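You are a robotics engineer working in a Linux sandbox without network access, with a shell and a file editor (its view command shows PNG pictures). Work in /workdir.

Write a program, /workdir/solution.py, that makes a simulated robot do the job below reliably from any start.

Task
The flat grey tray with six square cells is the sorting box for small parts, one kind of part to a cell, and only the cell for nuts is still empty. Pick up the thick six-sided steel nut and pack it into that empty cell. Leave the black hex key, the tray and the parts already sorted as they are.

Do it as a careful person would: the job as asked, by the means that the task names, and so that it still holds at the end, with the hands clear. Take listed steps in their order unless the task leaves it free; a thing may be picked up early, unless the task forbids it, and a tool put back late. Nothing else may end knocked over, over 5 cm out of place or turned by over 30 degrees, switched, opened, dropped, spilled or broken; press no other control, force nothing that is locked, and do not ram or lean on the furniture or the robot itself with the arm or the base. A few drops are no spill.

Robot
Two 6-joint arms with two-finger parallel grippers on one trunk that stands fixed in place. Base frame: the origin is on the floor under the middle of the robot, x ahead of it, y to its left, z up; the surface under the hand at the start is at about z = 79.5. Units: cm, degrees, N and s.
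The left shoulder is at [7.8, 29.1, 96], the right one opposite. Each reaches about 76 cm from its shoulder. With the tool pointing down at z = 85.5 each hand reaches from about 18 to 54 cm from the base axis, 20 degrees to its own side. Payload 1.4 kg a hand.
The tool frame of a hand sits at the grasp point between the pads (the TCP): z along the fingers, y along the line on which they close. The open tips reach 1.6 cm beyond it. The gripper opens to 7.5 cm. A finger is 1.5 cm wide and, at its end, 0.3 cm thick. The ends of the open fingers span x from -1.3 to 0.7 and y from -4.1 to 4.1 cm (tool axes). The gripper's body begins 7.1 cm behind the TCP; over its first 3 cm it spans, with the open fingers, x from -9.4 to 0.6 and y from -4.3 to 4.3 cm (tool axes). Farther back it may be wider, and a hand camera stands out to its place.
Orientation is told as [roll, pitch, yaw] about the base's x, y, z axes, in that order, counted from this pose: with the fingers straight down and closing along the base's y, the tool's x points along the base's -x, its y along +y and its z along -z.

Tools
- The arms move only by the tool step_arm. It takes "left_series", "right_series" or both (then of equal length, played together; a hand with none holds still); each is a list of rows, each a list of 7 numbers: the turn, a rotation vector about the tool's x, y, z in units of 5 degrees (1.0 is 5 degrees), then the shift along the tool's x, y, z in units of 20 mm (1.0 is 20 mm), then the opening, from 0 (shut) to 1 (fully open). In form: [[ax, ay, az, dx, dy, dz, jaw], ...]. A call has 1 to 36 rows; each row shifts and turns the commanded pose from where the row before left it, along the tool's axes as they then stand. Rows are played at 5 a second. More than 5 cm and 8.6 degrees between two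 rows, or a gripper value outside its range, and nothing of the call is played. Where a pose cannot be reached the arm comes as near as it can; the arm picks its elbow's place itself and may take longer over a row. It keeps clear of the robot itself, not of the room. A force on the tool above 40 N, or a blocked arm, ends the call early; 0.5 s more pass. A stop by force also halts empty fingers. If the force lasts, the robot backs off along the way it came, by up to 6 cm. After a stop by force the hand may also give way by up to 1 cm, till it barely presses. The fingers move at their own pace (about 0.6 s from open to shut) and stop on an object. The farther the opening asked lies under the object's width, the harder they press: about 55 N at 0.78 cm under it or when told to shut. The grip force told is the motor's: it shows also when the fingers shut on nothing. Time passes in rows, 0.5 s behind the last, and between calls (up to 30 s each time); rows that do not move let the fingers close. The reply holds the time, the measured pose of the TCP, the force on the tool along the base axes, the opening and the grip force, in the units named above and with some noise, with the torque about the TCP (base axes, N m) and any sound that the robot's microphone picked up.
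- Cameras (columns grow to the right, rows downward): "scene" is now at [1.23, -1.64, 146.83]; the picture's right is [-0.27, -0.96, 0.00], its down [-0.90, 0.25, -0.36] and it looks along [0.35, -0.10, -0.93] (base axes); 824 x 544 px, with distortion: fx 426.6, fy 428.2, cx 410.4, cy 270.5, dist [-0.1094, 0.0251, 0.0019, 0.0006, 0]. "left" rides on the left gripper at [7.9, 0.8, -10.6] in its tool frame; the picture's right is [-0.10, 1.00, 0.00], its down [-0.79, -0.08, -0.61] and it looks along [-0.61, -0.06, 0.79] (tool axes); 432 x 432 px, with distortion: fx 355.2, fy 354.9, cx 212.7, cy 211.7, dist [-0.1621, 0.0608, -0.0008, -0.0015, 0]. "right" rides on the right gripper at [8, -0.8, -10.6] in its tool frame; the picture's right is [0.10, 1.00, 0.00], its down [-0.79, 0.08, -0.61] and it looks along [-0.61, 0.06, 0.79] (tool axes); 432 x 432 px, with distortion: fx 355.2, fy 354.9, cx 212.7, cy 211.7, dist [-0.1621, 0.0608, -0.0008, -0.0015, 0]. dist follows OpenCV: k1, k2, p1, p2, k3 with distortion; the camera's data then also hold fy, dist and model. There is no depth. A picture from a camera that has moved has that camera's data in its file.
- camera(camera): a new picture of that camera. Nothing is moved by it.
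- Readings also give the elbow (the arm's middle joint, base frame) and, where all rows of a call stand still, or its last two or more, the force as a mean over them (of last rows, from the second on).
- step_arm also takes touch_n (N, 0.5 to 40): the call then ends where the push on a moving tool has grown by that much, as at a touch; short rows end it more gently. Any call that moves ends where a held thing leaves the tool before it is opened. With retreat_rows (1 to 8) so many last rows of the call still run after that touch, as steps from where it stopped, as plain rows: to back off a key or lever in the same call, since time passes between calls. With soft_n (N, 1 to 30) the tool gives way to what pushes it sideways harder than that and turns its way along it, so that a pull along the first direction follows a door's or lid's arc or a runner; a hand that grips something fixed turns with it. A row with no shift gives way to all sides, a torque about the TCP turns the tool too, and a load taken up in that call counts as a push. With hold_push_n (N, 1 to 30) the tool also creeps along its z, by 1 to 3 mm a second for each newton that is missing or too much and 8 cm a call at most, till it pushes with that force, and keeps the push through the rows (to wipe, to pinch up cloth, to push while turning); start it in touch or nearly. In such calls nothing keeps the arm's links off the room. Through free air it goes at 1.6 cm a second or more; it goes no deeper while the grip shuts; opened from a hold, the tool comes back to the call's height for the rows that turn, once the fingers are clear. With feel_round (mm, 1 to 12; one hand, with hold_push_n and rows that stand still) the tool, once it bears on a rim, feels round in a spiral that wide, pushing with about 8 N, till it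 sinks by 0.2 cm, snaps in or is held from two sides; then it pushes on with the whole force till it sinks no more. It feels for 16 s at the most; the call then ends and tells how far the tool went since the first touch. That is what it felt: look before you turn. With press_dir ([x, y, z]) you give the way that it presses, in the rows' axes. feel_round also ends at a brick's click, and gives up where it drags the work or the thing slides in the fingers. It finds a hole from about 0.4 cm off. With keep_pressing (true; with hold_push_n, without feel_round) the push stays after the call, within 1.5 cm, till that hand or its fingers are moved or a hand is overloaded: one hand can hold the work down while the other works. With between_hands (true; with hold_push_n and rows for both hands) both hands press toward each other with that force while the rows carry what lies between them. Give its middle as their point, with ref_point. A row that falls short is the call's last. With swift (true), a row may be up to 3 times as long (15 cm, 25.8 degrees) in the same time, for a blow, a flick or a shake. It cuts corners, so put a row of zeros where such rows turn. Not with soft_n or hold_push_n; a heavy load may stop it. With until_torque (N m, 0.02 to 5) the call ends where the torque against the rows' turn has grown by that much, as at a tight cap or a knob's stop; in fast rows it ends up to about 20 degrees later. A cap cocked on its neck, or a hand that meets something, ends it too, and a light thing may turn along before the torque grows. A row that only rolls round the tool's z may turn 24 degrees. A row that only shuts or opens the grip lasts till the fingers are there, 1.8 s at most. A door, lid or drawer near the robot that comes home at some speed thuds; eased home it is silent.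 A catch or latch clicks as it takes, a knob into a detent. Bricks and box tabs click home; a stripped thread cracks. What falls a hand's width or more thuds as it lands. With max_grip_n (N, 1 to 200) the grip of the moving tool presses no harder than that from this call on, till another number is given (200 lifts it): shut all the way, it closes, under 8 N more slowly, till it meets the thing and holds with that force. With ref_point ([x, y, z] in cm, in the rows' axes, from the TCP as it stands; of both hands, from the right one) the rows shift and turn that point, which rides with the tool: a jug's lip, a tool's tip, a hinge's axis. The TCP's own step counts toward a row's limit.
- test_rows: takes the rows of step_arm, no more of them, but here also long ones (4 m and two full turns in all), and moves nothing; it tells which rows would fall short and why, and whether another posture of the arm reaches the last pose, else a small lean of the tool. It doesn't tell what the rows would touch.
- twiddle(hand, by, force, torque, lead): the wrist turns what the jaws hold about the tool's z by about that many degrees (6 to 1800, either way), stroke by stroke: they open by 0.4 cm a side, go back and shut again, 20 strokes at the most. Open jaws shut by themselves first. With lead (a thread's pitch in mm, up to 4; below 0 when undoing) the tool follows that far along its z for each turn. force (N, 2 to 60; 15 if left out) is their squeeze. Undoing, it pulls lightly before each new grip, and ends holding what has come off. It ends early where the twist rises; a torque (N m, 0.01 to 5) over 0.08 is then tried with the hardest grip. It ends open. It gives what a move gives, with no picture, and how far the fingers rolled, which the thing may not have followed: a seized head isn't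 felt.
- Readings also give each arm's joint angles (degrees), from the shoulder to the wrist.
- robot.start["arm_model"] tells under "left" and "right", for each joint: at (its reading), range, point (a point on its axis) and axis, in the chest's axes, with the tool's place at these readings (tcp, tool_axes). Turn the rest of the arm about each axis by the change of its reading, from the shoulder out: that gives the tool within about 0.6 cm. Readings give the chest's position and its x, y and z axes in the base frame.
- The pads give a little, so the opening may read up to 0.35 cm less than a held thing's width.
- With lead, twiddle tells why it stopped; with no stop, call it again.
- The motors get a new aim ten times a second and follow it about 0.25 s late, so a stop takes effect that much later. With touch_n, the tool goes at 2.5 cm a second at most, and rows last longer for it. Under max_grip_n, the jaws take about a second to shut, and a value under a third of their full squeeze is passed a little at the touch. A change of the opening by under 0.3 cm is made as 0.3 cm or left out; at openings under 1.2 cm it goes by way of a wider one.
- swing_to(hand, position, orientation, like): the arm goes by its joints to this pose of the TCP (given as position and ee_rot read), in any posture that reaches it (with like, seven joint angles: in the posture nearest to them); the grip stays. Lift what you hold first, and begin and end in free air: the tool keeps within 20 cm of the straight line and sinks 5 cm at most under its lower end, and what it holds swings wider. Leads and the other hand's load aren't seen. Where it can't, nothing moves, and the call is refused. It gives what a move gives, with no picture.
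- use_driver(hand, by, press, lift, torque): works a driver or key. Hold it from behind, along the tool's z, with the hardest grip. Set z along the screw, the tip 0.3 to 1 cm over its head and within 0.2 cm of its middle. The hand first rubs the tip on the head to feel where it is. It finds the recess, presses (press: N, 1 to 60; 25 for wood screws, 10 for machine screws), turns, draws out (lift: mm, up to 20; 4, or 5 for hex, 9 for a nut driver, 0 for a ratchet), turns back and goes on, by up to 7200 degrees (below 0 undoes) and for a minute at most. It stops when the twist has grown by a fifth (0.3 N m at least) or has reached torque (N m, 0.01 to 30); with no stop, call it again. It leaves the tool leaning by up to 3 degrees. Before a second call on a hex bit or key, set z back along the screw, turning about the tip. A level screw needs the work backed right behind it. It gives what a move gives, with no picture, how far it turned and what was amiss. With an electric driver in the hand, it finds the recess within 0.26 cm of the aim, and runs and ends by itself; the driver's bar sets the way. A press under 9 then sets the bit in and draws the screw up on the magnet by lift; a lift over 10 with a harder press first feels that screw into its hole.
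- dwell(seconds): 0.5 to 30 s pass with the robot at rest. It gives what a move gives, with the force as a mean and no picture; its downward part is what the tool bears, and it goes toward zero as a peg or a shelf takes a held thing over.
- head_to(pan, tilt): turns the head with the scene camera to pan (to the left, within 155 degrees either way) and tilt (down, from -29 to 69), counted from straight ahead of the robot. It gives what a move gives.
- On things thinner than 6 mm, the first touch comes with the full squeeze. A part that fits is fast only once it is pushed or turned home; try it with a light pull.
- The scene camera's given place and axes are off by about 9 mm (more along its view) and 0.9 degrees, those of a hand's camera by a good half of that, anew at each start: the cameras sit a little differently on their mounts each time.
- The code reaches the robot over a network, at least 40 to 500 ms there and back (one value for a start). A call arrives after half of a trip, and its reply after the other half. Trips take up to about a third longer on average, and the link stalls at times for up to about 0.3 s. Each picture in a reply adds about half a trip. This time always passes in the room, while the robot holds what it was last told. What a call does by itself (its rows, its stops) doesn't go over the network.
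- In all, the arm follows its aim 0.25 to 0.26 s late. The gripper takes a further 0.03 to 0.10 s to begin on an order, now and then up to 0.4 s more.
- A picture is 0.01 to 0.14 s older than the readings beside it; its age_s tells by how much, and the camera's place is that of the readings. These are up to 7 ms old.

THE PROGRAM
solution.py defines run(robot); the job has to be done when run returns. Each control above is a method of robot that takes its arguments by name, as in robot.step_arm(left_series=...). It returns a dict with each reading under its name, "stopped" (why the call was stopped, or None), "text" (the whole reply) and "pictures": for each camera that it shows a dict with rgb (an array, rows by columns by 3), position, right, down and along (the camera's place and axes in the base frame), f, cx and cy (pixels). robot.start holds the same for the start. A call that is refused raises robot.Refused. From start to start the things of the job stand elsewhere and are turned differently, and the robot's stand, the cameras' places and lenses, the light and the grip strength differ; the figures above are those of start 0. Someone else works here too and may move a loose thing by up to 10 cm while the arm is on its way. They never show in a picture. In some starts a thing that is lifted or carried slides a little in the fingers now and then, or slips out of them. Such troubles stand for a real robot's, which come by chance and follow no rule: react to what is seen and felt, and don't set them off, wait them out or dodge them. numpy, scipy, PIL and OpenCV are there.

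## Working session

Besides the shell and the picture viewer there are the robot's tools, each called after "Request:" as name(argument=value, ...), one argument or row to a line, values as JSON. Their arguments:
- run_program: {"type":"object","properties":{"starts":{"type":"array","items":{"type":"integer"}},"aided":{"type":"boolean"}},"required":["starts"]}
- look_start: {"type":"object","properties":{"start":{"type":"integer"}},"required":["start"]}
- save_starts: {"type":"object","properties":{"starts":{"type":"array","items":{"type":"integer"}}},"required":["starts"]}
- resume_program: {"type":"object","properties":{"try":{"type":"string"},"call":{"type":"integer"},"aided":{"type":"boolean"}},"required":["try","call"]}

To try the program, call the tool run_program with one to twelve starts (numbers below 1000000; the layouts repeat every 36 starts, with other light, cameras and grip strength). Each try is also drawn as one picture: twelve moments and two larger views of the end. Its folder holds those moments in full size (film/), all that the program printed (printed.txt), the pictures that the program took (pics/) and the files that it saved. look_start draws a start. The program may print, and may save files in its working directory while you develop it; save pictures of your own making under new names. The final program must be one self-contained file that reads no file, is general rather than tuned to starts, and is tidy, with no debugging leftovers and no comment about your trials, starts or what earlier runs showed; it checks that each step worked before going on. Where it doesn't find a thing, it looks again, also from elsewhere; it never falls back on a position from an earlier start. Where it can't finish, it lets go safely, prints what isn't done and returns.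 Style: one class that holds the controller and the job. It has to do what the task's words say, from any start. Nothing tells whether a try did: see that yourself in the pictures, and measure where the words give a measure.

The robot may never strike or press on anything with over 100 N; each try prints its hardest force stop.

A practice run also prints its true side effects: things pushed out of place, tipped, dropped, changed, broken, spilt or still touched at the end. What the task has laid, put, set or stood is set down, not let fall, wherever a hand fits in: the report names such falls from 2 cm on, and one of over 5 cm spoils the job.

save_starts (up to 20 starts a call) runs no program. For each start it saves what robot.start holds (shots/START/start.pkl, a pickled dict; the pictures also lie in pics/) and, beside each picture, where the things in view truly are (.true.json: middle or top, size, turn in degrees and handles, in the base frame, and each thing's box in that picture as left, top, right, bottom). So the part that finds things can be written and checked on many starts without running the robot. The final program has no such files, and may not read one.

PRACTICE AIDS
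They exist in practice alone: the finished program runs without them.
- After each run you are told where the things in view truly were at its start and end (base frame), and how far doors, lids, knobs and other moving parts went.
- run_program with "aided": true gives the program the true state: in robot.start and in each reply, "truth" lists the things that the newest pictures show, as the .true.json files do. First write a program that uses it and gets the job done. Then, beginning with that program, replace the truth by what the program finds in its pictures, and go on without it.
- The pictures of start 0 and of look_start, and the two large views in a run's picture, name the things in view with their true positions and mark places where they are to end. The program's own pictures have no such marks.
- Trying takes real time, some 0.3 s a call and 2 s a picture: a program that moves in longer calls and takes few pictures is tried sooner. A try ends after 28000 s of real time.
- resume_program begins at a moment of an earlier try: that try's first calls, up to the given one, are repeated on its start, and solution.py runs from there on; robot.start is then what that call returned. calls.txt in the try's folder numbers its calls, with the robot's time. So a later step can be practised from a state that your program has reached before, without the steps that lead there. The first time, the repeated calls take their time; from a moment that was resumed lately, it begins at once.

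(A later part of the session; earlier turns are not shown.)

View /tmp/m0.png

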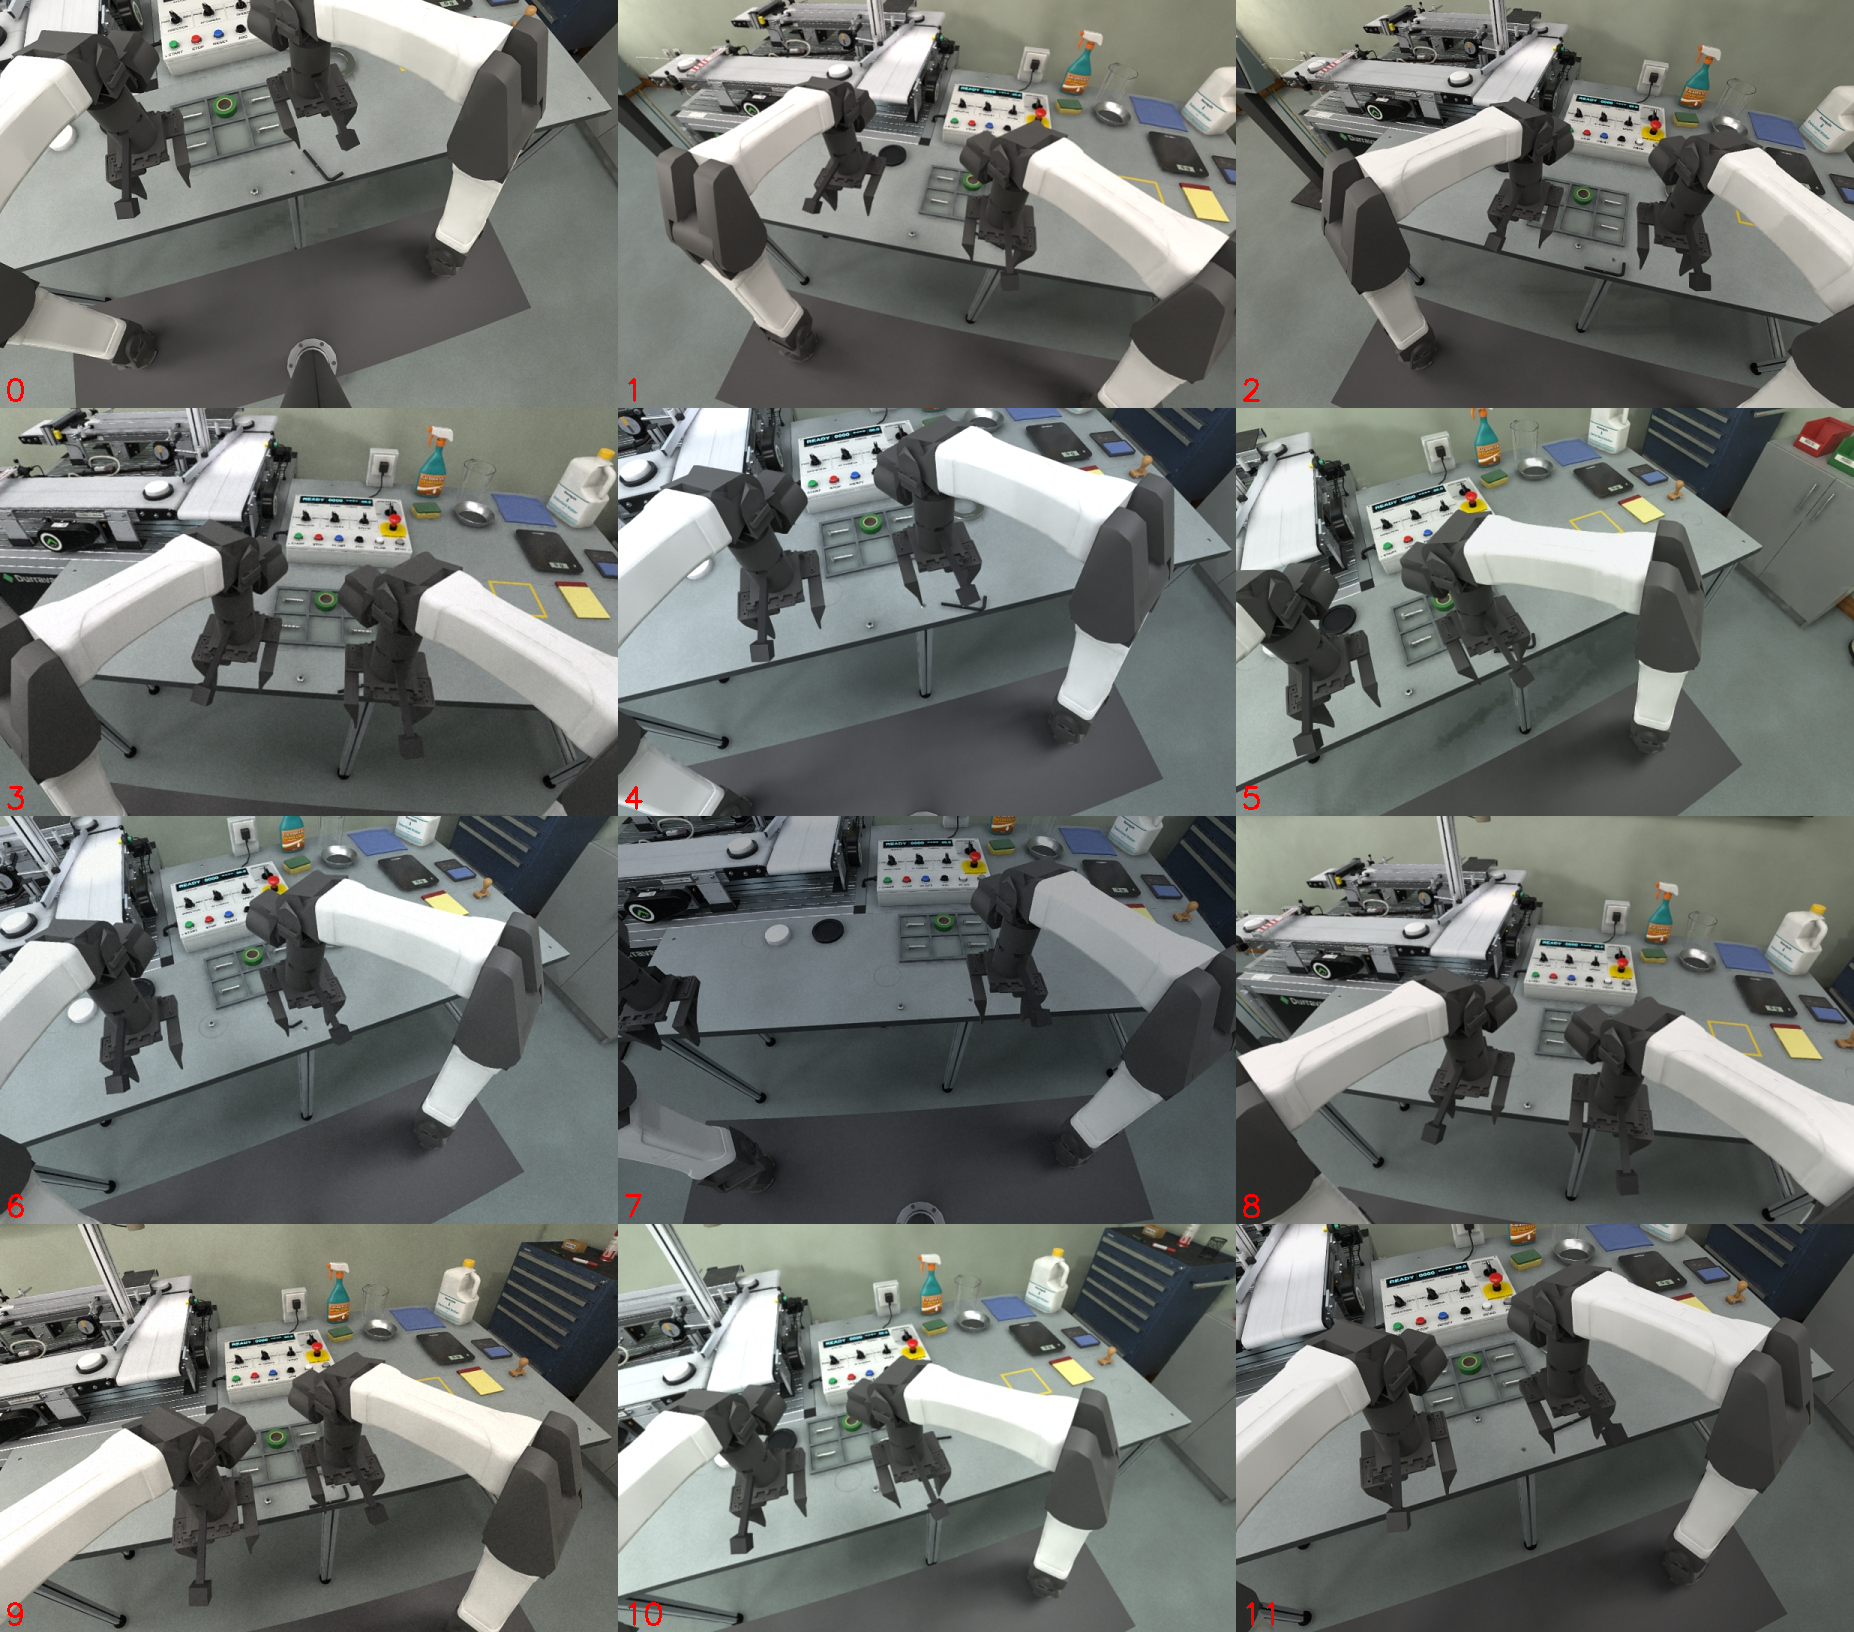

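```bash
cd /workdir; python3 - <<'E'
import cv2,numpy as np
ims=[cv2.imread(f'/workdir/shots/{i}/pics/000_{c}.png') for i in range(1,7) for c in('left','right')]
cv2.imwrite('/tmp/h.png',np.vstack([np.hstack(ims[r*4:r*4+4]) for r in range(3)]))
E
```

```text
(no output)
```

View /tmp/h.png

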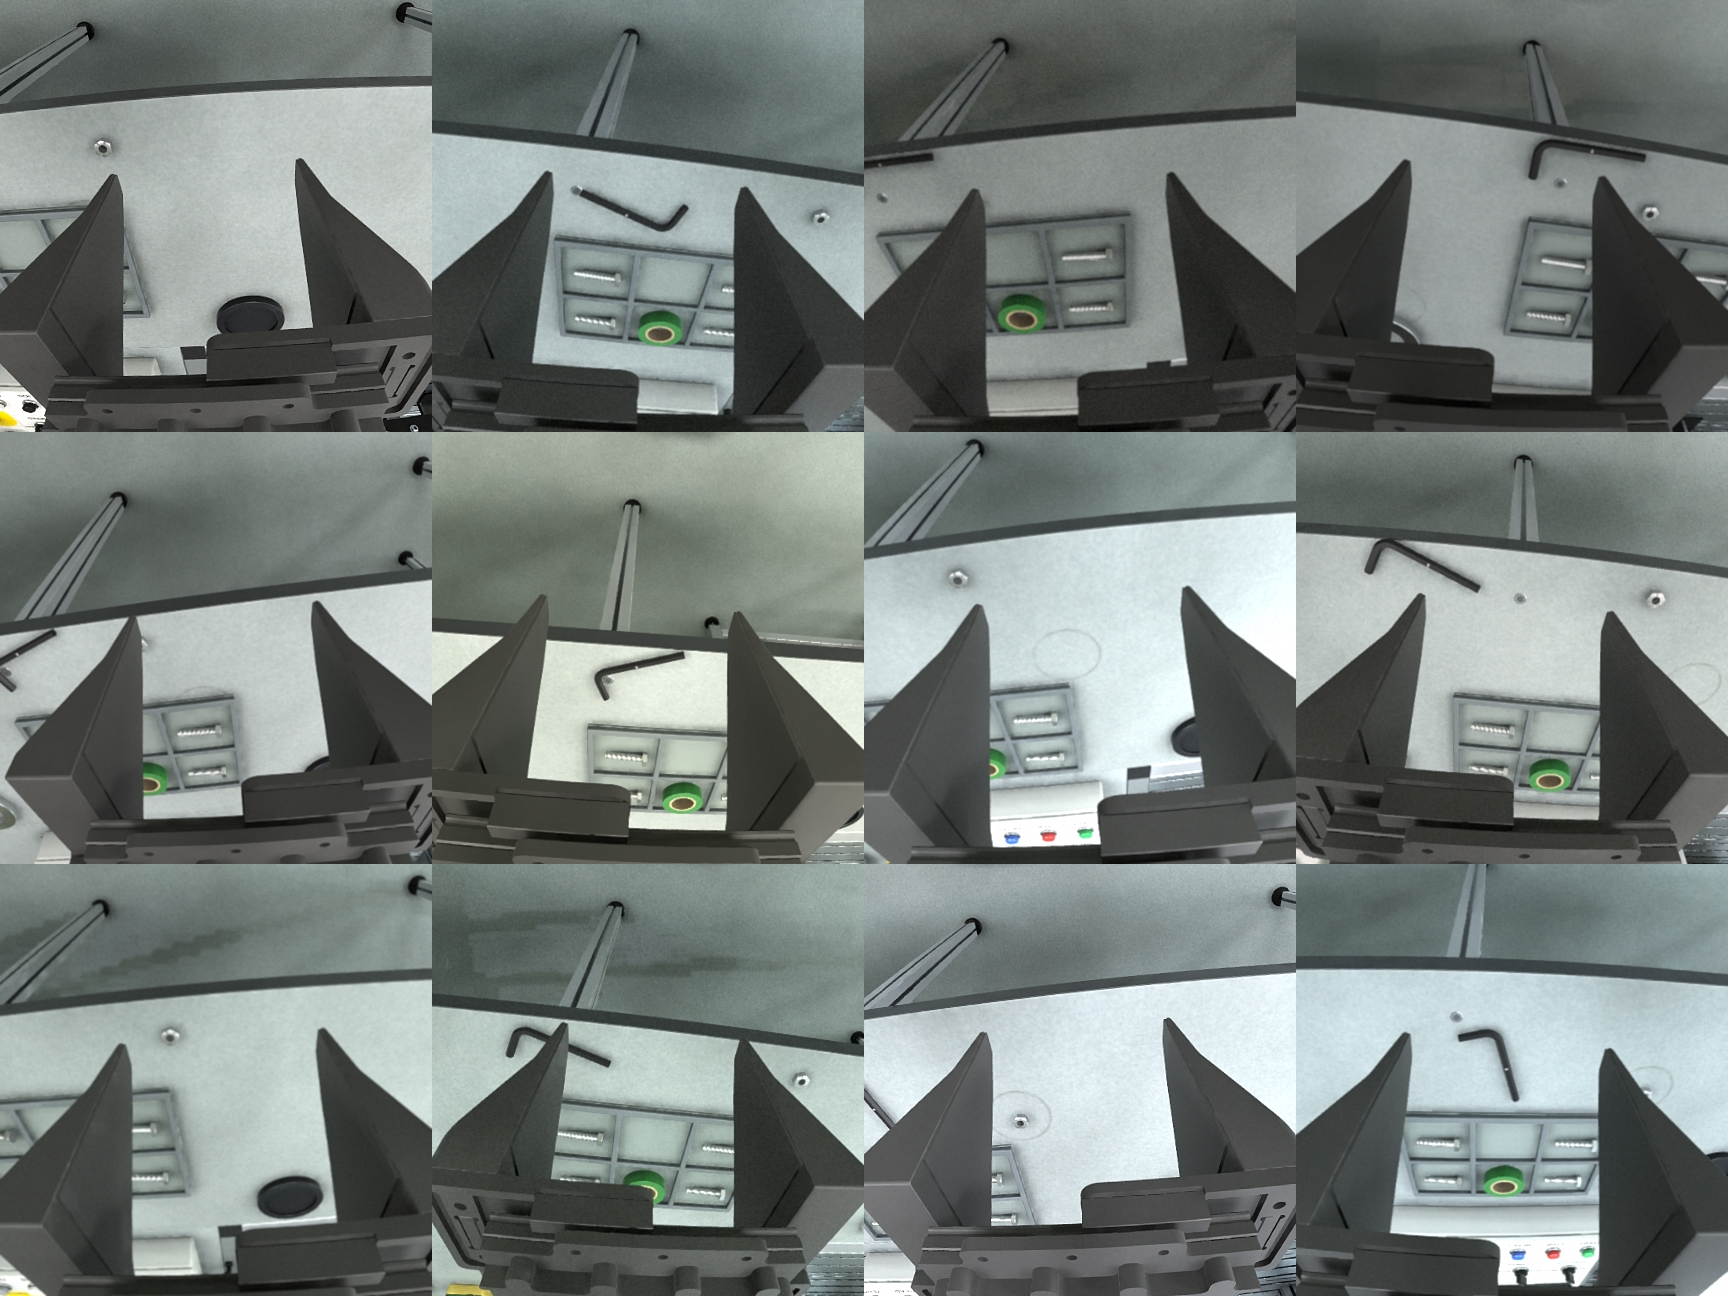

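Request:
look_start(
  start=7,
)

```text
time_s: 0.0
left_position: [27.69, 44.14, 99.7]
left_ee_rot: [0.7, 0.0, 0.1]
left_wrist_force: [0.0, -0.1, -0.2]
left_wrist_torque: [0.03, 0.0, -0.02]
left_width: 7.5
left_grip_force: 0.1
left_joint angles: [-28.2, 5.1, 0.0, 95.4, 79.2, 90.6, -28.0]
left_elbow: [9.8, 32.09, 122.3]
right_position: [28.86, -16.85, 99.86]
right_ee_rot: [0.5, -0.3, -0.1]
right_wrist_force: [0.8, -0.4, 0.6]
right_wrist_torque: [0.02, 0.02, 0.01]
right_width: 7.5
right_grip_force: 0.0
right_joint angles: [25.6, 6.3, 0.0, 93.7, 79.6, 89.6, 25.7]
right_elbow: [10.4, -27.89, 122.17]
chest position: [0.01, -0.0, 96.01]
chest axes: [[1.0, -0.0002, 0.0], [0.0002, 1.0, 0.0], [0.0, 0.0, 1.0]]
head pan, tilt: [-3.6, 60.6]
pictures: runs/003_start7/pics/000_scene.png, runs/003_start7/pics/000_right.png, runs/003_start7/pics/000_left.png
```

```bash
mkdir -p /workdir/dev; cd /workdir/dev; cat > kin.py <<'E'
import numpy as np, pickle, json
from scipy.spatial.transform import Rotation as Rot
from scipy.optimize import least_squares
s=pickle.load(open('/workdir/shots/0/start.pkl','rb'))
DOWN=np.diag([-1.,1,-1])
def fk(m,q):
    p=np.array(m['tcp']);R=np.array(m['tool_axes']).T
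    for i in range(6,-1,-1):
        a=np.array(m['axis'][i])
        if not a.any(): continue
        r=Rot.from_rotvec(a/np.linalg.norm(a)*np.radians(q[i]-m['at'][i])).as_matrix()
        c=np.array(m['point'][i]); p=c+r@(p-c); R=r@R
    return p+[0,0,96],R
def ori(yaw,tilt): return Rot.from_euler('ZY',[yaw,-tilt],degrees=True).as_matrix()@DOWN
def ik(m,p,R):
    idx=[0,1,3,4,5,6]; rg=np.array(m['range'])[idx]
    def f(x):
        q=np.zeros(7);q[idx]=x;pp,RR=fk(m,q)
        return np.r_[pp-p,20*Rot.from_matrix(RR@R.T).as_rotvec()]
    r=least_squares(f,np.array(m['at'])[idx],bounds=(rg[:,0],rg[:,1]))
    return r.x,np.linalg.norm(r.fun)
if __name__=='__main__':
    m=s['arm_model']['right']
    print(ori(0,30))
    for dy in(0,30,-30):
      for tilt in (0,10,20,30,35,40,45):
        best=None;lo=None
        for r in np.arange(24,75,1.0):
            a=np.radians(25);p=np.array([6+r*np.cos(a),-30+r*np.sin(a),81.2])
            q,e=ik(m,p,ori(25+dy,tilt))
            if e<0.05:
                best=(r,q.round(0)); lo=lo or r
        print(dy,tilt,lo,best)
E
python3 kin.py
```

```text
[[-0.8660254  0.         0.5      ]
 [ 0.         1.         0.       ]
 [-0.5        0.        -0.8660254]]
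0 0 24.0 (np.float64(48.0), array([25., 73., 28., 79., 90.,  0.]))
0 10 24.0 (np.float64(52.0), array([25., 71., 30., 69., 90.,  0.]))
0 20 24.0 (np.float64(56.0), array([25., 69., 35., 56., 90.,  0.]))
0 30 24.0 (np.float64(61.0), array([25., 76., 23., 51., 90.,  0.]))
0 35 24.0 (np.float64(63.0), array([25., 76., 25., 44., 90.,  0.]))
0 40 24.0 (np.float64(65.0), array([25., 77., 26., 37., 90.,  0.]))
0 45 24.0 (np.float64(67.0), array([25., 79., 25., 32., 90., -0.]))
30 0 24.0 (np.float64(49.0), array([ 27.,  80.,  14.,  86.,  90., -28.]))
30 10 24.0 (np.float64(52.0), array([ 26.,  71.,  31.,  70.,  85., -29.]))
30 20 24.0 (np.float64(56.0), array([ 24.,  73.,  26.,  63.,  80., -29.]))
30 30 24.0 (np.float64(60.0), array([ 23.,  79.,  18.,  58.,  75., -29.]))
30 35 24.0 (np.float64(61.0), array([ 22.,  71.,  34.,  44.,  72., -28.]))
30 40 24.0 (np.float64(63.0), array([ 21.,  74.,  32.,  40.,  69., -27.]))
30 45 24.0 (np.float64(65.0), array([ 21.,  77.,  27.,  36.,  67., -26.]))
-30 0 24.0 (np.float64(49.0), array([23., 80., 14., 86., 90., 28.]))
-30 10 24.0 (np.float64(52.0), array([24., 71., 31., 70., 95., 29.]))
-30 20 24.0 (np.float64(56.0), array([ 26.,  73.,  26.,  63., 100.,  29.]))
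-30 30 24.0 (np.float64(60.0), array([ 27.,  79.,  18.,  58., 105.,  29.]))
-30 35 24.0 (np.float64(61.0), array([ 28.,  71.,  34.,  44., 108.,  28.]))
-30 40 24.0 (np.float64(63.0), array([ 29.,  74.,  32.,  40., 111.,  27.]))
-30 45 24.0 (np.float64(65.0), array([ 29.,  77.,  27.,  36., 113.,  26.]))
```

```bash
cd /workdir; cat > dev/base.py <<'E'
import numpy as np, pickle, cv2
from scipy.spatial.transform import Rotation as Rot
np.set_printoptions(precision=2,suppress=True,linewidth=200)
DOWN=np.diag([-1.,1,-1])
def ori(yaw,tilt): return Rot.from_euler('ZY',[yaw,-tilt],degrees=True).as_matrix()@DOWN
class B:
    def __init__(s,robot):
        s.r=robot; s.last=robot.start; s.log=[]
        s.cmd={h:s.pose(h) for h in('left','right')}
        s.jaw={h:1.0 for h in('left','right')}
    def pose(s,h):
        return np.array(s.last[h+'_position'],float),Rot.from_euler('xyz',s.last[h+'_ee_rot'],degrees=True).as_matrix()@DOWN
    def rows(s,h,p,R,n,jaw):
        p0,R0=s.cmd[h]; rv=Rot.from_matrix(R0.T@R).as_rotvec()/n; d=(np.array(p)-p0)/n; out=[]
        for i in range(n):
            Ri=R0@Rot.from_rotvec(rv*i).as_matrix()
            out.append([*np.degrees(rv)/5,*(Ri.T@d/2),jaw])
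        return [[float(v) for v in r] for r in out]
    def move(s,goals,step=3.0,hold=0,jaw=None,**kw):
        n=1
        for h,(p,R) in goals.items():
            p0,R0=s.cmd[h]
            n=max(n,int(np.ceil(np.linalg.norm(p-p0)/step)),int(np.ceil(np.degrees(Rot.from_matrix(R0.T@R).magnitude())/6)))
        a={}
        for h,(p,R) in goals.items():
            if jaw is not None: s.jaw[h]=jaw
            a[h+'_series']=s.rows(h,p,R,n,s.jaw[h])+[[0,0,0,0,0,0,s.jaw[h]]]*hold
        s.last=s.r.step_arm(**a,**kw)
        for h,(p,R) in goals.items():
            s.cmd[h]=(np.array(p,float),R)
            pm,Rm=s.pose(h)
            print(h,'t',s.last['time_s'],'cmd',np.array(p),'err',pm-p,'rot',np.degrees(Rot.from_matrix(Rm@R.T).as_rotvec()),'F',s.last[h+'_wrist_force'],'w',s.last[h+'_width'],s.last['stopped'],list(s.last.get('pictures',{})))
        return s.last
    def snap(s,cam,tag):
        r=s.r.camera(camera=cam)
        d={k:v for k,v in s.last.items() if k!='pictures'}
        s.log.append(dict(tag=tag,cam=cam,pic=r['pictures'][cam],read=d,reply={k:v for k,v in r.items() if k!='pictures'}))
        return r
    def save(s):
        pickle.dump(s.log,open('log.pkl','wb'))
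E
cat dev/base.py > solution.py; cat >> solution.py <<'E'
def run(robot):
    b=B(robot)
    r=b.move({'left':(np.array([24,33,102.]),ori(0,0)),'right':(np.array([24,-33,102.]),ori(0,0))})
    print(r['text']); print(r.keys())
    r=robot.head_to(pan=0,tilt=52); print(r['text'],r.keys())
    r=b.snap('scene','parked'); print(r['text'],r.keys())
    T=robot.start['truth']; print(T if not isinstance(T,list) else T[:2])
    h='right'
    for i in range(3): b.move({h:b.cmd[h]})
    for p,y,t in(((40,-10,95),20,0),((45,-5,90),20,10),((45,-5,90),20,10),((45,-5,90),20,10),((45,-4.5,90),20,10),((45,-4,90),20,10),((45,-4.5,90),20,10),((45,-5,90),20,10),((45,-5,89.5),20,10),((45,-5,90),20,10),((45,-5,90.5),20,10),((55,-5,90),25,35),((62,-5,88),25,38),((62,-5,88),25,38)):
        b.move({h:(np.array(p,float),ori(y,t))})
    b.snap('scene','far');b.snap('right','far')
    b.move({h:b.cmd[h]},jaw=0.4,hold=2);b.snap('right','far0.4')
    b.move({h:b.cmd[h]},jaw=0.0,hold=2);b.snap('right','far0')
    print(b.last['text'])
    b.save()
E
```

```text
(no output)
```

Request:
run_program(
  starts=[8],
  aided=true,
)

```text
start 8: the program ran to its end; ended at 35 s after 26 calls; force stops 0; side effects: none; picture: runs/004_start8/film.png
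truly, at the start (base frame, cm): nut middle [43.5, 9.7, 79.9], turned 101.0 degrees; middle front tray well top [65.3, -4.1, 79.8], turned -90.0 degrees; hex key middle [44.8, -13.7, 79.9], turned -75.0 degrees; bolt middle [65.3, 5.3, 80.8], turned -90.0 degrees; bolt middle [65.2, -13.3, 80.8], turned -90.0 degrees
truly, at the end (base frame, cm): nut middle [43.5, 9.7, 79.9], turned 101.0 degrees; middle front tray well top [65.3, -4.1, 79.8], turned -90.0 degrees; hex key middle [44.8, -13.7, 79.9], turned -75.0 degrees; bolt middle [65.2, -13.3, 80.8], turned -90.0 degrees; six-well puck tray middle [70.0, -4.1, 80.1], turned -90.0 degrees; bolt middle [65.3, 5.3, 80.8], turned -90.0 degrees; insulating tape middle [74.8, -4.1, 80.8], turned -90.0 degrees; bolt middle [74.8, -13.3, 80.8], turned -90.0 degrees; bolt middle [74.8, 5.1, 80.8], turned -90.0 degrees; jog button middle [88.9, -4.1, 87.4], slid to -0.0 (shut 0.0, open 0.4); read button middle [88.9, -10.3, 87.4], slid to -0.0 (shut 0.0, open 0.4); reset button middle [88.9, 2.1, 87.4], slid to -0.0 (shut 0.0, open 0.4); zero button middle [88.9, -16.5, 87.4], slid to -0.0 (shut 0.0, open 0.4); stop button middle [88.9, 8.3, 87.4], slid to -0.0 (shut 0.0, open 0.4); start button middle [88.9, 14.5, 87.4], slid to -0.0 (shut 0.0, open 0.4); emergency stop knob middle [96.5, -15.2, 90.1], slid to 0.0 (shut 0.0, open 0.8)
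truly, parts that move: jog button slides from 0 (shut) to 4 (open) mm: -0 at the start, -0 to -0 on the way, -0 at the end; read button slides from 0 (shut) to 4 (open) mm: -0 at the start, -0 to -0 on the way, -0 at the end; reset button slides from 0 (shut) to 4 (open) mm: -0 at the start, -0 to -0 on the way, -0 at the end; zero button slides from 0 (shut) to 4 (open) mm: -0 at the start, -0 to -0 on the way, -0 at the end; stop button slides from 0 (shut) to 4 (open) mm: -0 at the start, -0 to -0 on the way, -0 at the end; start button slides from 0 (shut) to 4 (open) mm: -0 at the start, -0 to -0 on the way, -0 at the end; emergency stop knob slides from 0 (shut) to 8 (open) mm: 0 at the start, 0 to 0 on the way, 0 at the end; speed dial turns from -60 (shut) to 60 (open) degrees: 0 at the start, 0 to 0 on the way, 0 at the end
04 -0.03] F [-9.6, -6.9, -2.8] w 7.51 None []
right t 13.9 cmd [45. -5. 90.] err [ 0.07 -0.18  0.52] rot [ 0.4   0.04 -0.03] F [-5.4, -3.6, -1.2] w 7.51 None []
right t 15.1 cmd [45. -5. 90.] err [ 0.07 -0.18  0.52] rot [ 0.4   0.04 -0.03] F [-5.1, -4.8, -0.5] w 7.51 None []
right t 16.3 cmd [45.  -4.5 90. ] err [0.13 0.   0.36] rot [ 0.47 -0.15 -0.03] F [-1.7, -1.2, -0.1] w 7.51 None []
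right t 17.4 cmd [45. -4. 90.] err [ 0.07 -0.07  0.48] rot [ 0.63 -0.3  -0.01] F [-3.7, -4.1, -0.4] w 7.51 None []
right t 18.6 cmd [45.  -4.5 90. ] err [-0.04  0.15  0.2 ] rot [ 0.37  0.13 -0.13] F [6.6, 3.4, 1.6] w 7.51 None []
right t 19.8 cmd [45. -5. 90.] err [-0.3   0.27 -0.51] rot [-0.25  0.97 -0.08] F [6.1, 3.2, -0.3] w 7.51 None []
right t 20.9 cmd [45.  -5.  89.5] err [-0.32  0.23 -0.54] rot [-0.25  0.97 -0.08] F [6.1, 4.1, 0.9] w 7.51 None []
right t 22.1 cmd [45. -5. 90.] err [-0.34  0.16 -0.86] rot [-0.41  1.13 -0.1 ] F [-2.4, -1.9, -2.4] w 7.51 None []
right t 23.3 cmd [45.  -5.  90.5] err [-0.11  0.26 -0.52] rot [-0.02  0.63 -0.07] F [-3.3, -1.3, -1.2] w 7.51 None []
right t 25.4 cmd [55. -5. 90.] err [-0.39  0.31 -0.57] rot [-0.46  0.78  0.04] F [8.6, 5.0, 1.5] w 7.51 None []
right t 27.0 cmd [62. -5. 88.] err [-0.09  0.09  0.47] rot [ 0.14 -0.49 -0.06] F [-0.2, 0.3, -0.6] w 7.51 None []
right t 28.1 cmd [62. -5. 88.] err [-0.09  0.08  0.46] rot [ 0.14 -0.49 -0.06] F [-4.0, -1.5, -0.9] w 7.51 None []
right t 31.4 cmd [62. -5. 88.] err [-0.08  0.07  0.45] rot [ 0.14 -0.49 -0.06] F [-4.0, -1.5, -1.0] w 3.03 None []
right t 33.9 cmd [62. -5. 88.] err [-0.07  0.06  0.45] rot [ 0.14 -0.49 -0.06] F [-4.5, -1.7, -0.1] w 0.0 None []
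time_s: 33.9
left_position: [24.13, 33.15, 102.05]
left_ee_rot: [0.3, -0.1, 0.2]
left_wrist_force: [1.4, -1.7, 1.4]
left_mean force: [1.62, -0.63, 0.72]
left_wrist_torque: [0.12, -0.03, 0.0]
left_width: 7.51
left_grip_force: 0.0
left_joint angles: [-7.8, -9.2, 0.0, 103.8, 85.3, 90.3, -7.6]
left_elbow: [3.79, 29.7, 122.09]
right_position: [61.93, -4.94, 88.45]
right_ee_rot: [-0.1, -38.5, 25.0]
right_wrist_force: [-4.5, -1.7, -0.1]
right_mean force: [-4.67, -1.49, -0.36]
right_wrist_torque: [-0.04, -0.02, -0.02]
right_width: 0.0
right_grip_force: 43.6
right_joint angles: [24.0, 58.6, 0.0, 44.7, 38.2, 89.5, -0.7]
right_elbow: [28.42, -19.99, 109.68]
right joints allow a turn about the tool's z of: [120.0, -120.0]
chest position: [0.01, -0.02, 96.0]
chest axes: [[1.0, 0.0, 0.0], [0.0, 1.0, 0.0], [0.0, 0.0, 1.0]]
head pan, tilt: [0.1, 51.9]
```

```bash
cd /workdir/runs/004_start8; ls . pics; cut -c1-400 printed.txt | grep -v -E '^(left|right)_|^chest' | head -40; cat calls.txt | cut -c1-200 | head -8; python3 - <<'E'
import pickle,cv2,numpy as np
L=pickle.load(open('log.pkl','rb'))
im=[l['pic']['rgb'][...,::-1] for l in L]
top=np.hstack(im[:2]); bot=np.hstack([cv2.resize(i,(549,549),interpolation=cv2.INTER_CUBIC) for i in im[2:5]]+[np.zeros((549,1,3),np.uint8)])
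cv2.imwrite('/tmp/a.png',np.vstack([top,bot]))
print(L[0]['reply'].keys())
E
```

```text
.:
calls.txt
film
film.png
log.pkl
pics
printed.txt
solution.py

pics:
000_left.json
000_left.png
000_right.json
000_right.png
000_scene.json
000_scene.png
003_scene.json
003_scene.png
025_scene.json
025_scene.png
026_right.json
026_right.png
028_right.json
028_right.png
031_right.json
031_right.png
left t 2.6 cmd [ 24.  33. 102.] err [0.2  0.08 0.11] rot [ 0.4 -0.2  0. ] F [2.3, -1.6, 1.5] w 7.51 None []
right t 2.6 cmd [ 24. -33. 102.] err [ 0.06 -0.42 -0.16] rot [-0.4  0.3 -0.2] F [0.5, 1.6, -1.9] w 7.51 None []
time_s: 2.6
left joints allow a turn about the tool's z of: [90.0, -110.0]
right joints allow a turn about the tool's z of: [110.0, -90.0]
head pan, tilt: [7.7, 44.6]
dict_keys(['stopped', 'text', 'time_s', 'left_position', 'left_ee_rot', 'left_wrist_force', 'left_wrist_torque', 'left_width', 'left_grip_force', 'left_joint angles', 'left_elbow', 'right_position', 'right_ee_rot', 'right_wrist_force', 'right_wrist_torque', 'right_width', 'right_grip_force', 'right_joint angles', 'right_elbow', "left joints allow a turn about the tool's z of", "right joints allow 
time_s: 4.1
head pan, tilt: [0.1, 51.9] dict_keys(['stopped', 'text', 'time_s', 'left_position', 'left_ee_rot', 'left_wrist_force', 'left_wrist_torque', 'left_width', 'left_grip_force', 'left_joint angles', 'left_elbow', 'right_position', 'right_ee_rot', 'right_wrist_force', 'right_wrist_torque', 'right_width', 'right_grip_force', 'right_joint angles', 'right_elbow', 'chest position', 'chest axes', 'head pan,
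taken dict_keys(['stopped', 'text', 'taken', 'truth', 'pictures'])
[{'name': 'nut', 'centre': [43.5, 9.7, 79.9], 'size': [1.9, 1.6, 0.8], 'yaw': 101.0, 'tilt': 0, 'foot_top_z': [79.5, 80.3]}, {'name': 'middle front tray well', 'top': [65.3, -4.1, 79.8], 'size': [8.6, 8.6], 'yaw': -90.0}]
right t 6.0 cmd [ 24. -33. 102.] err [ 0.06 -0.4  -0.15] rot [-0.3  0.3 -0.2] F [1.4, 0.6, 0.2] w 7.51 None []
right t 7.1 cmd [ 24. -33. 102.] err [ 0.06 -0.4  -0.15] rot [-0.3  0.3 -0.2] F [0.5, 0.0, -0.2] w 7.51 None []
right t 8.3 cmd [ 24. -33. 102.] err [ 0.06 -0.4  -0.14] rot [-0.3  0.3 -0.2] F [0.3, -0.2, -1.4] w 7.51 None []
right t 11.3 cmd [ 40. -10.  95.] err [-0.11  0.04  0.09] rot [ 0.35 -0.09 -0.1 ] F [-8.4, -5.6, -3.9] w 7.51 None []
right t 12.8 cmd [45. -5. 90.] err [ 0.06 -0.19  0.51] rot [ 0.4   0.04 -0.03] F [-9.6, -6.9, -2.8] w 7.51 None []
right t 13.9 cmd [45. -5. 90.] err [ 0.07 -0.18  0.52] rot [ 0.4   0.04 -0.03] F [-5.4, -3.6, -1.2] w 7.51 None []
right t 15.1 cmd [45. -5. 90.] err [ 0.07 -0.18  0.52] rot [ 0.4   0.04 -0.03] F [-5.1, -4.8, -0.5] w 7.51 None []
right t 16.3 cmd [45.  -4.5 90. ] err [0.13 0.   0.36] rot [ 0.47 -0.15 -0.03] F [-1.7, -1.2, -0.1] w 7.51 None []
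right t 17.4 cmd [45. -4. 90.] err [ 0.07 -0.07  0.48] rot [ 0.63 -0.3  -0.01] F [-3.7, -4.1, -0.4] w 7.51 None []
right t 18.6 cmd [45.  -4.5 90. ] err [-0.04  0.15  0.2 ] rot [ 0.37  0.13 -0.13] F [6.6, 3.4, 1.6] w 7.51 None []
right t 19.8 cmd [45. -5. 90.] err [-0.3   0.27 -0.51] rot [-0.25  0.97 -0.08] F [6.1, 3.2, -0.3] w 7.51 None []
right t 20.9 cmd [45.  -5.  89.5] err [-0.32  0.23 -0.54] rot [-0.25  0.97 -0.08] F [6.1, 4.1, 0.9] w 7.51 None []
right t 22.1 cmd [45. -5. 90.] err [-0.34  0.16 -0.86] rot [-0.41  1.13 -0.1 ] F [-2.4, -1.9, -2.4] w 7.51 None []
right t 23.3 cmd [45.  -5.  90.5] err [-0.11  0.26 -0.52] rot [-0.02  0.63 -0.07] F [-3.3, -1.3, -1.2] w 7.51 None []
right t 25.4 cmd [55. -5. 90.] err [-0.39  0.31 -0.57] rot [-0.46  0.78  0.04] F [8.6, 5.0, 1.5] w 7.51 None []
right t 27.0 cmd [62. -5. 88.] err [-0.09  0.09  0.47] rot [ 0.14 -0.49 -0.06] F [-0.2, 0.3, -0.6] w 7.51 None []
right t 28.1 cmd [62. -5. 88.] err [-0.09  0.08  0.46] rot [ 0.14 -0.49 -0.06] F [-4.0, -1.5, -0.9] w 7.51 None []
right t 31.4 cmd [62. -5. 88.] err [-0.08  0.07  0.45] rot [ 0.14 -0.49 -0.06] F [-4.0, -1.5, -1.0] w 3.03 None []
right t 33.9 cmd [62. -5. 88.] err [-0.07  0.06  0.45] rot [ 0.14 -0.49 -0.06] F [-4.5, -1.7, -0.1] w 0.0 None []
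time_s: 33.9
right joints allow a turn about the tool's z of: [120.0, -120.0]
head pan, tilt: [0.1, 51.9]
1 2.6 s step_arm
2 4.1 s head_to
3 4.6 s camera
4 6.0 s step_arm
5 7.1 s step_arm
6 8.3 s step_arm
7 11.3 s step_arm
8 12.8 s step_arm
dict_keys(['stopped', 'text', 'taken', 'truth'])
```

View /tmp/a.png

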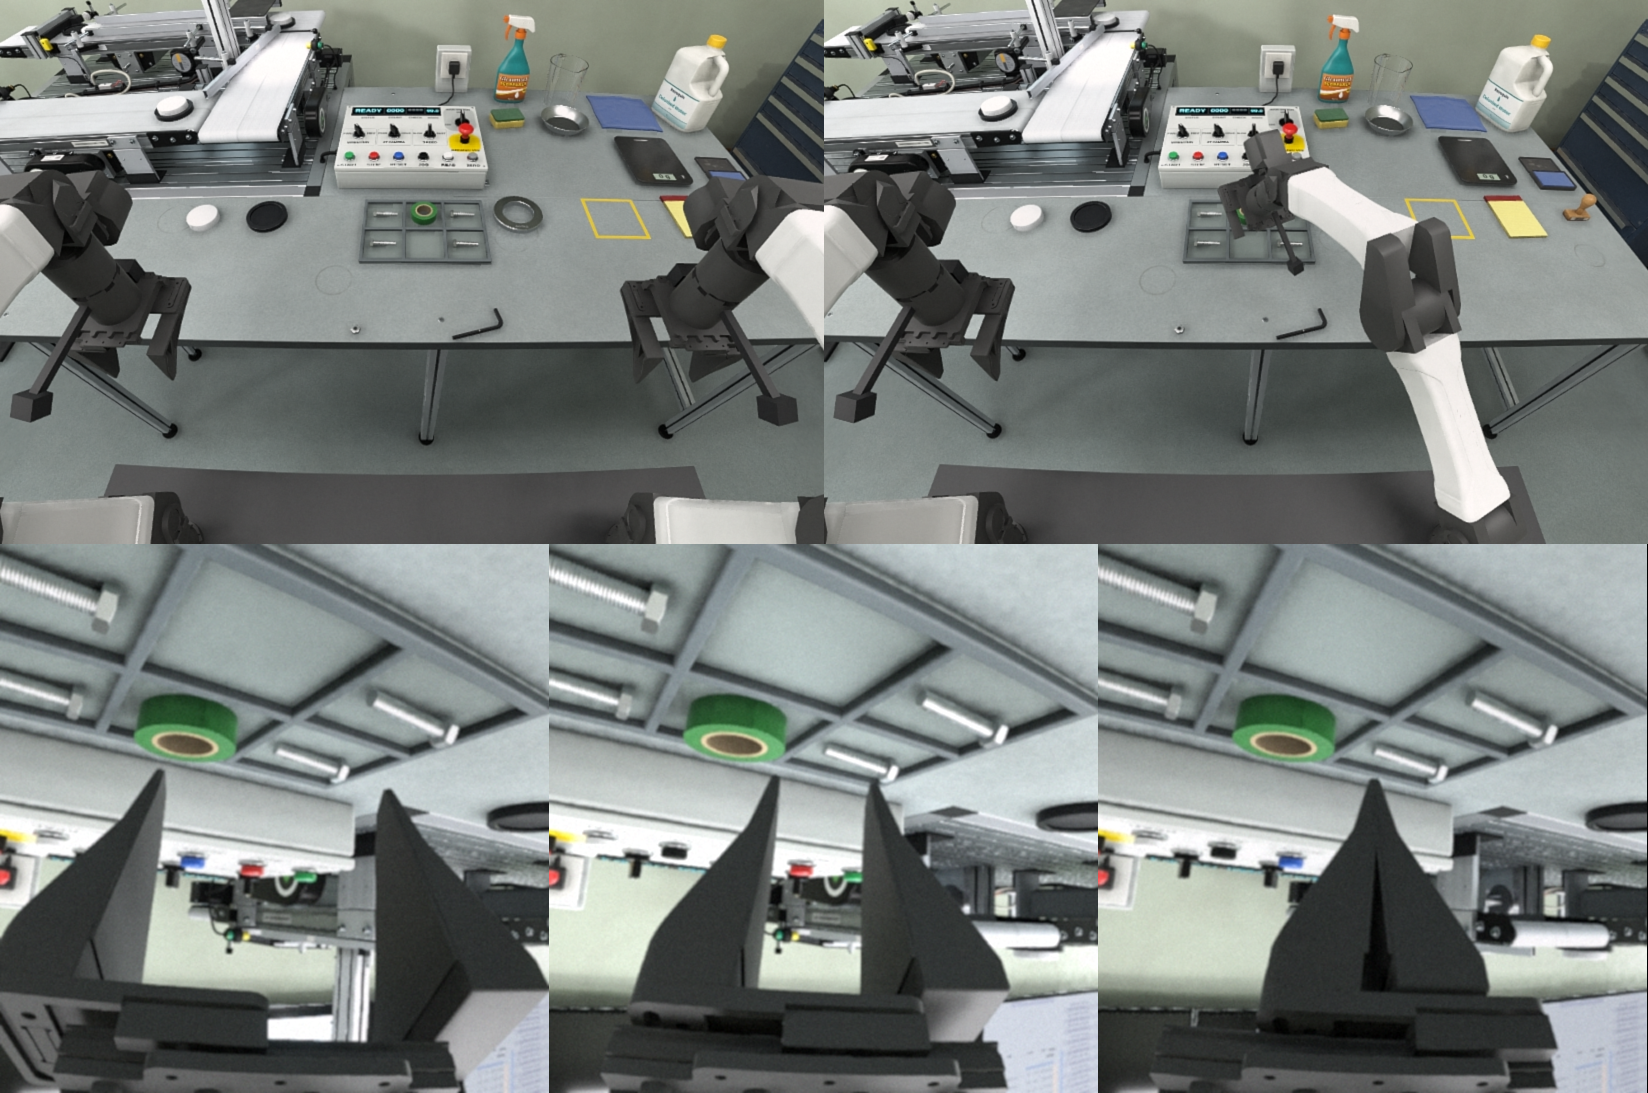

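```bash
cd /workdir/dev; cat > fing.py <<'E'
import numpy as np,pickle,cv2
from scipy.spatial.transform import Rotation as Rot
np.set_printoptions(precision=3,suppress=True,linewidth=200)
DOWN=np.diag([-1.,1,-1])
def proj(p,P):
    R=np.array([p['right'],p['down'],p['along']]); X=(P-p['position'])@R.T
    x=X[...,0]/X[...,2];y=X[...,1]/X[...,2];k1,k2,p1,p2,k3=p['dist'];r=x*x+y*y;g=1+k1*r+k2*r*r
    return np.stack([p['f']*(x*g+2*p1*x*y+p2*(r+2*x*x))+p['cx'],p['fy']*(y*g+p1*(r+2*y*y)+2*p2*x*y)+p['cy']],-1)
out=[]
for i in range(8):
    s=pickle.load(open(f'/workdir/shots/{i}/start.pkl','rb'))
    col=[]
    for h in('left','right'):
        p=s['pictures'][h];R=Rot.from_euler('xyz',s[h+'_ee_rot'],degrees=True).as_matrix()@DOWN;t=np.array(s[h+'_position'])
        print(i,h,R.T@(p['position']-t),R.T@p['along'],R.T@p['right'],p['f'],p['cx'],p['cy'],p['dist'])
        im=np.ascontiguousarray(p['rgb'][...,::-1]); im=(255*(im/255.)**0.6).astype(np.uint8)
        im=cv2.resize(im,None,fx=2,fy=2,interpolation=cv2.INTER_CUBIC)
        for y in(-3.75,3.75):
            for x,z,c in((0,1.6,(0,0,255)),(0,0,(0,255,0)),(0.7,0,(255,0,0)),(-1.3,0,(255,255,0))):
                u=proj(p,t+R@[x,y,z]); cv2.circle(im,tuple((u*2+.5).round().astype(int)),2,c,-1)
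        col.append(im[290:490,160:720])
    out.append(np.hstack(col))
cv2.imwrite('/tmp/a.png',np.vstack(out[:6]))
E
python3 fing.py
```

```text
0 left [  7.854   0.758 -10.649] [-0.609 -0.058  0.791] [-0.096  0.995 -0.001] 355.2 212.7 211.7 [-0.162  0.061 -0.001 -0.002  0.   ]
0 right [  7.939  -0.839 -10.603] [-0.609  0.06   0.791] [0.099 0.995 0.   ] 355.2 212.7 211.7 [-0.162  0.061 -0.001 -0.002  0.   ]
1 left [  7.841   0.809 -10.643] [-0.609 -0.061  0.791] [-0.099  0.995  0.   ] 355.2 212.7 211.7 [-0.162  0.061 -0.001 -0.002  0.   ]
1 right [  7.909  -0.827 -10.631] [-0.609  0.059  0.791] [0.097 0.995 0.001] 355.2 212.7 211.7 [-0.162  0.061 -0.001 -0.002  0.   ]
2 left [  7.985   0.85  -10.663] [-0.608 -0.061  0.791] [-0.098  0.995  0.001] 355.2 212.7 211.7 [-0.162  0.061 -0.001 -0.002  0.   ]
2 right [  7.955  -0.756 -10.638] [-0.61   0.058  0.79 ] [0.097 0.995 0.001] 355.2 212.7 211.7 [-0.162  0.061 -0.001 -0.002  0.   ]
3 left [  7.995   0.894 -10.658] [-0.608 -0.059  0.791] [-0.097  0.995 -0.   ] 355.2 212.7 211.7 [-0.162  0.061 -0.001 -0.002  0.   ]
3 right [  7.917  -0.724 -10.653] [-0.608  0.061  0.791] [ 0.098  0.995 -0.001] 355.2 212.7 211.7 [-0.162  0.061 -0.001 -0.002  0.   ]
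4 left [  8.048   0.793 -10.644] [-0.61 -0.06  0.79] [-0.098  0.995 -0.   ] 355.2 212.7 211.7 [-0.162  0.061 -0.001 -0.002  0.   ]
4 right [  7.963  -0.719 -10.637] [-0.61   0.059  0.79 ] [ 0.096  0.995 -0.   ] 355.2 212.7 211.7 [-0.162  0.061 -0.001 -0.002  0.   ]
5 left [  7.866   0.755 -10.67 ] [-0.608 -0.058  0.792] [-0.096  0.995 -0.   ] 355.2 212.7 211.7 [-0.162  0.061 -0.001 -0.002  0.   ]
5 right [  7.947  -0.805 -10.645] [-0.608  0.059  0.792] [0.098 0.995 0.001] 355.2 212.7 211.7 [-0.162  0.061 -0.001 -0.002  0.   ]
6 left [  8.111   0.835 -10.606] [-0.609 -0.059  0.791] [-0.099  0.995 -0.002] 355.2 212.7 211.7 [-0.162  0.061 -0.001 -0.002  0.   ]
6 right [  7.939  -0.696 -10.62 ] [-0.609  0.059  0.791] [ 0.094  0.996 -0.002] 355.2 212.7 211.7 [-0.162  0.061 -0.001 -0.002  0.   ]
7 left [  8.009   0.884 -10.67 ] [-0.61  -0.059  0.79 ] [-0.096  0.995  0.001] 355.2 212.7 211.7 [-0.162  0.061 -0.001 -0.002  0.   ]
7 right [  7.933  -0.731 -10.628] [-0.609  0.061  0.791] [ 0.098  0.995 -0.001] 355.2 212.7 211.7 [-0.162  0.061 -0.001 -0.002  0.   ]
```

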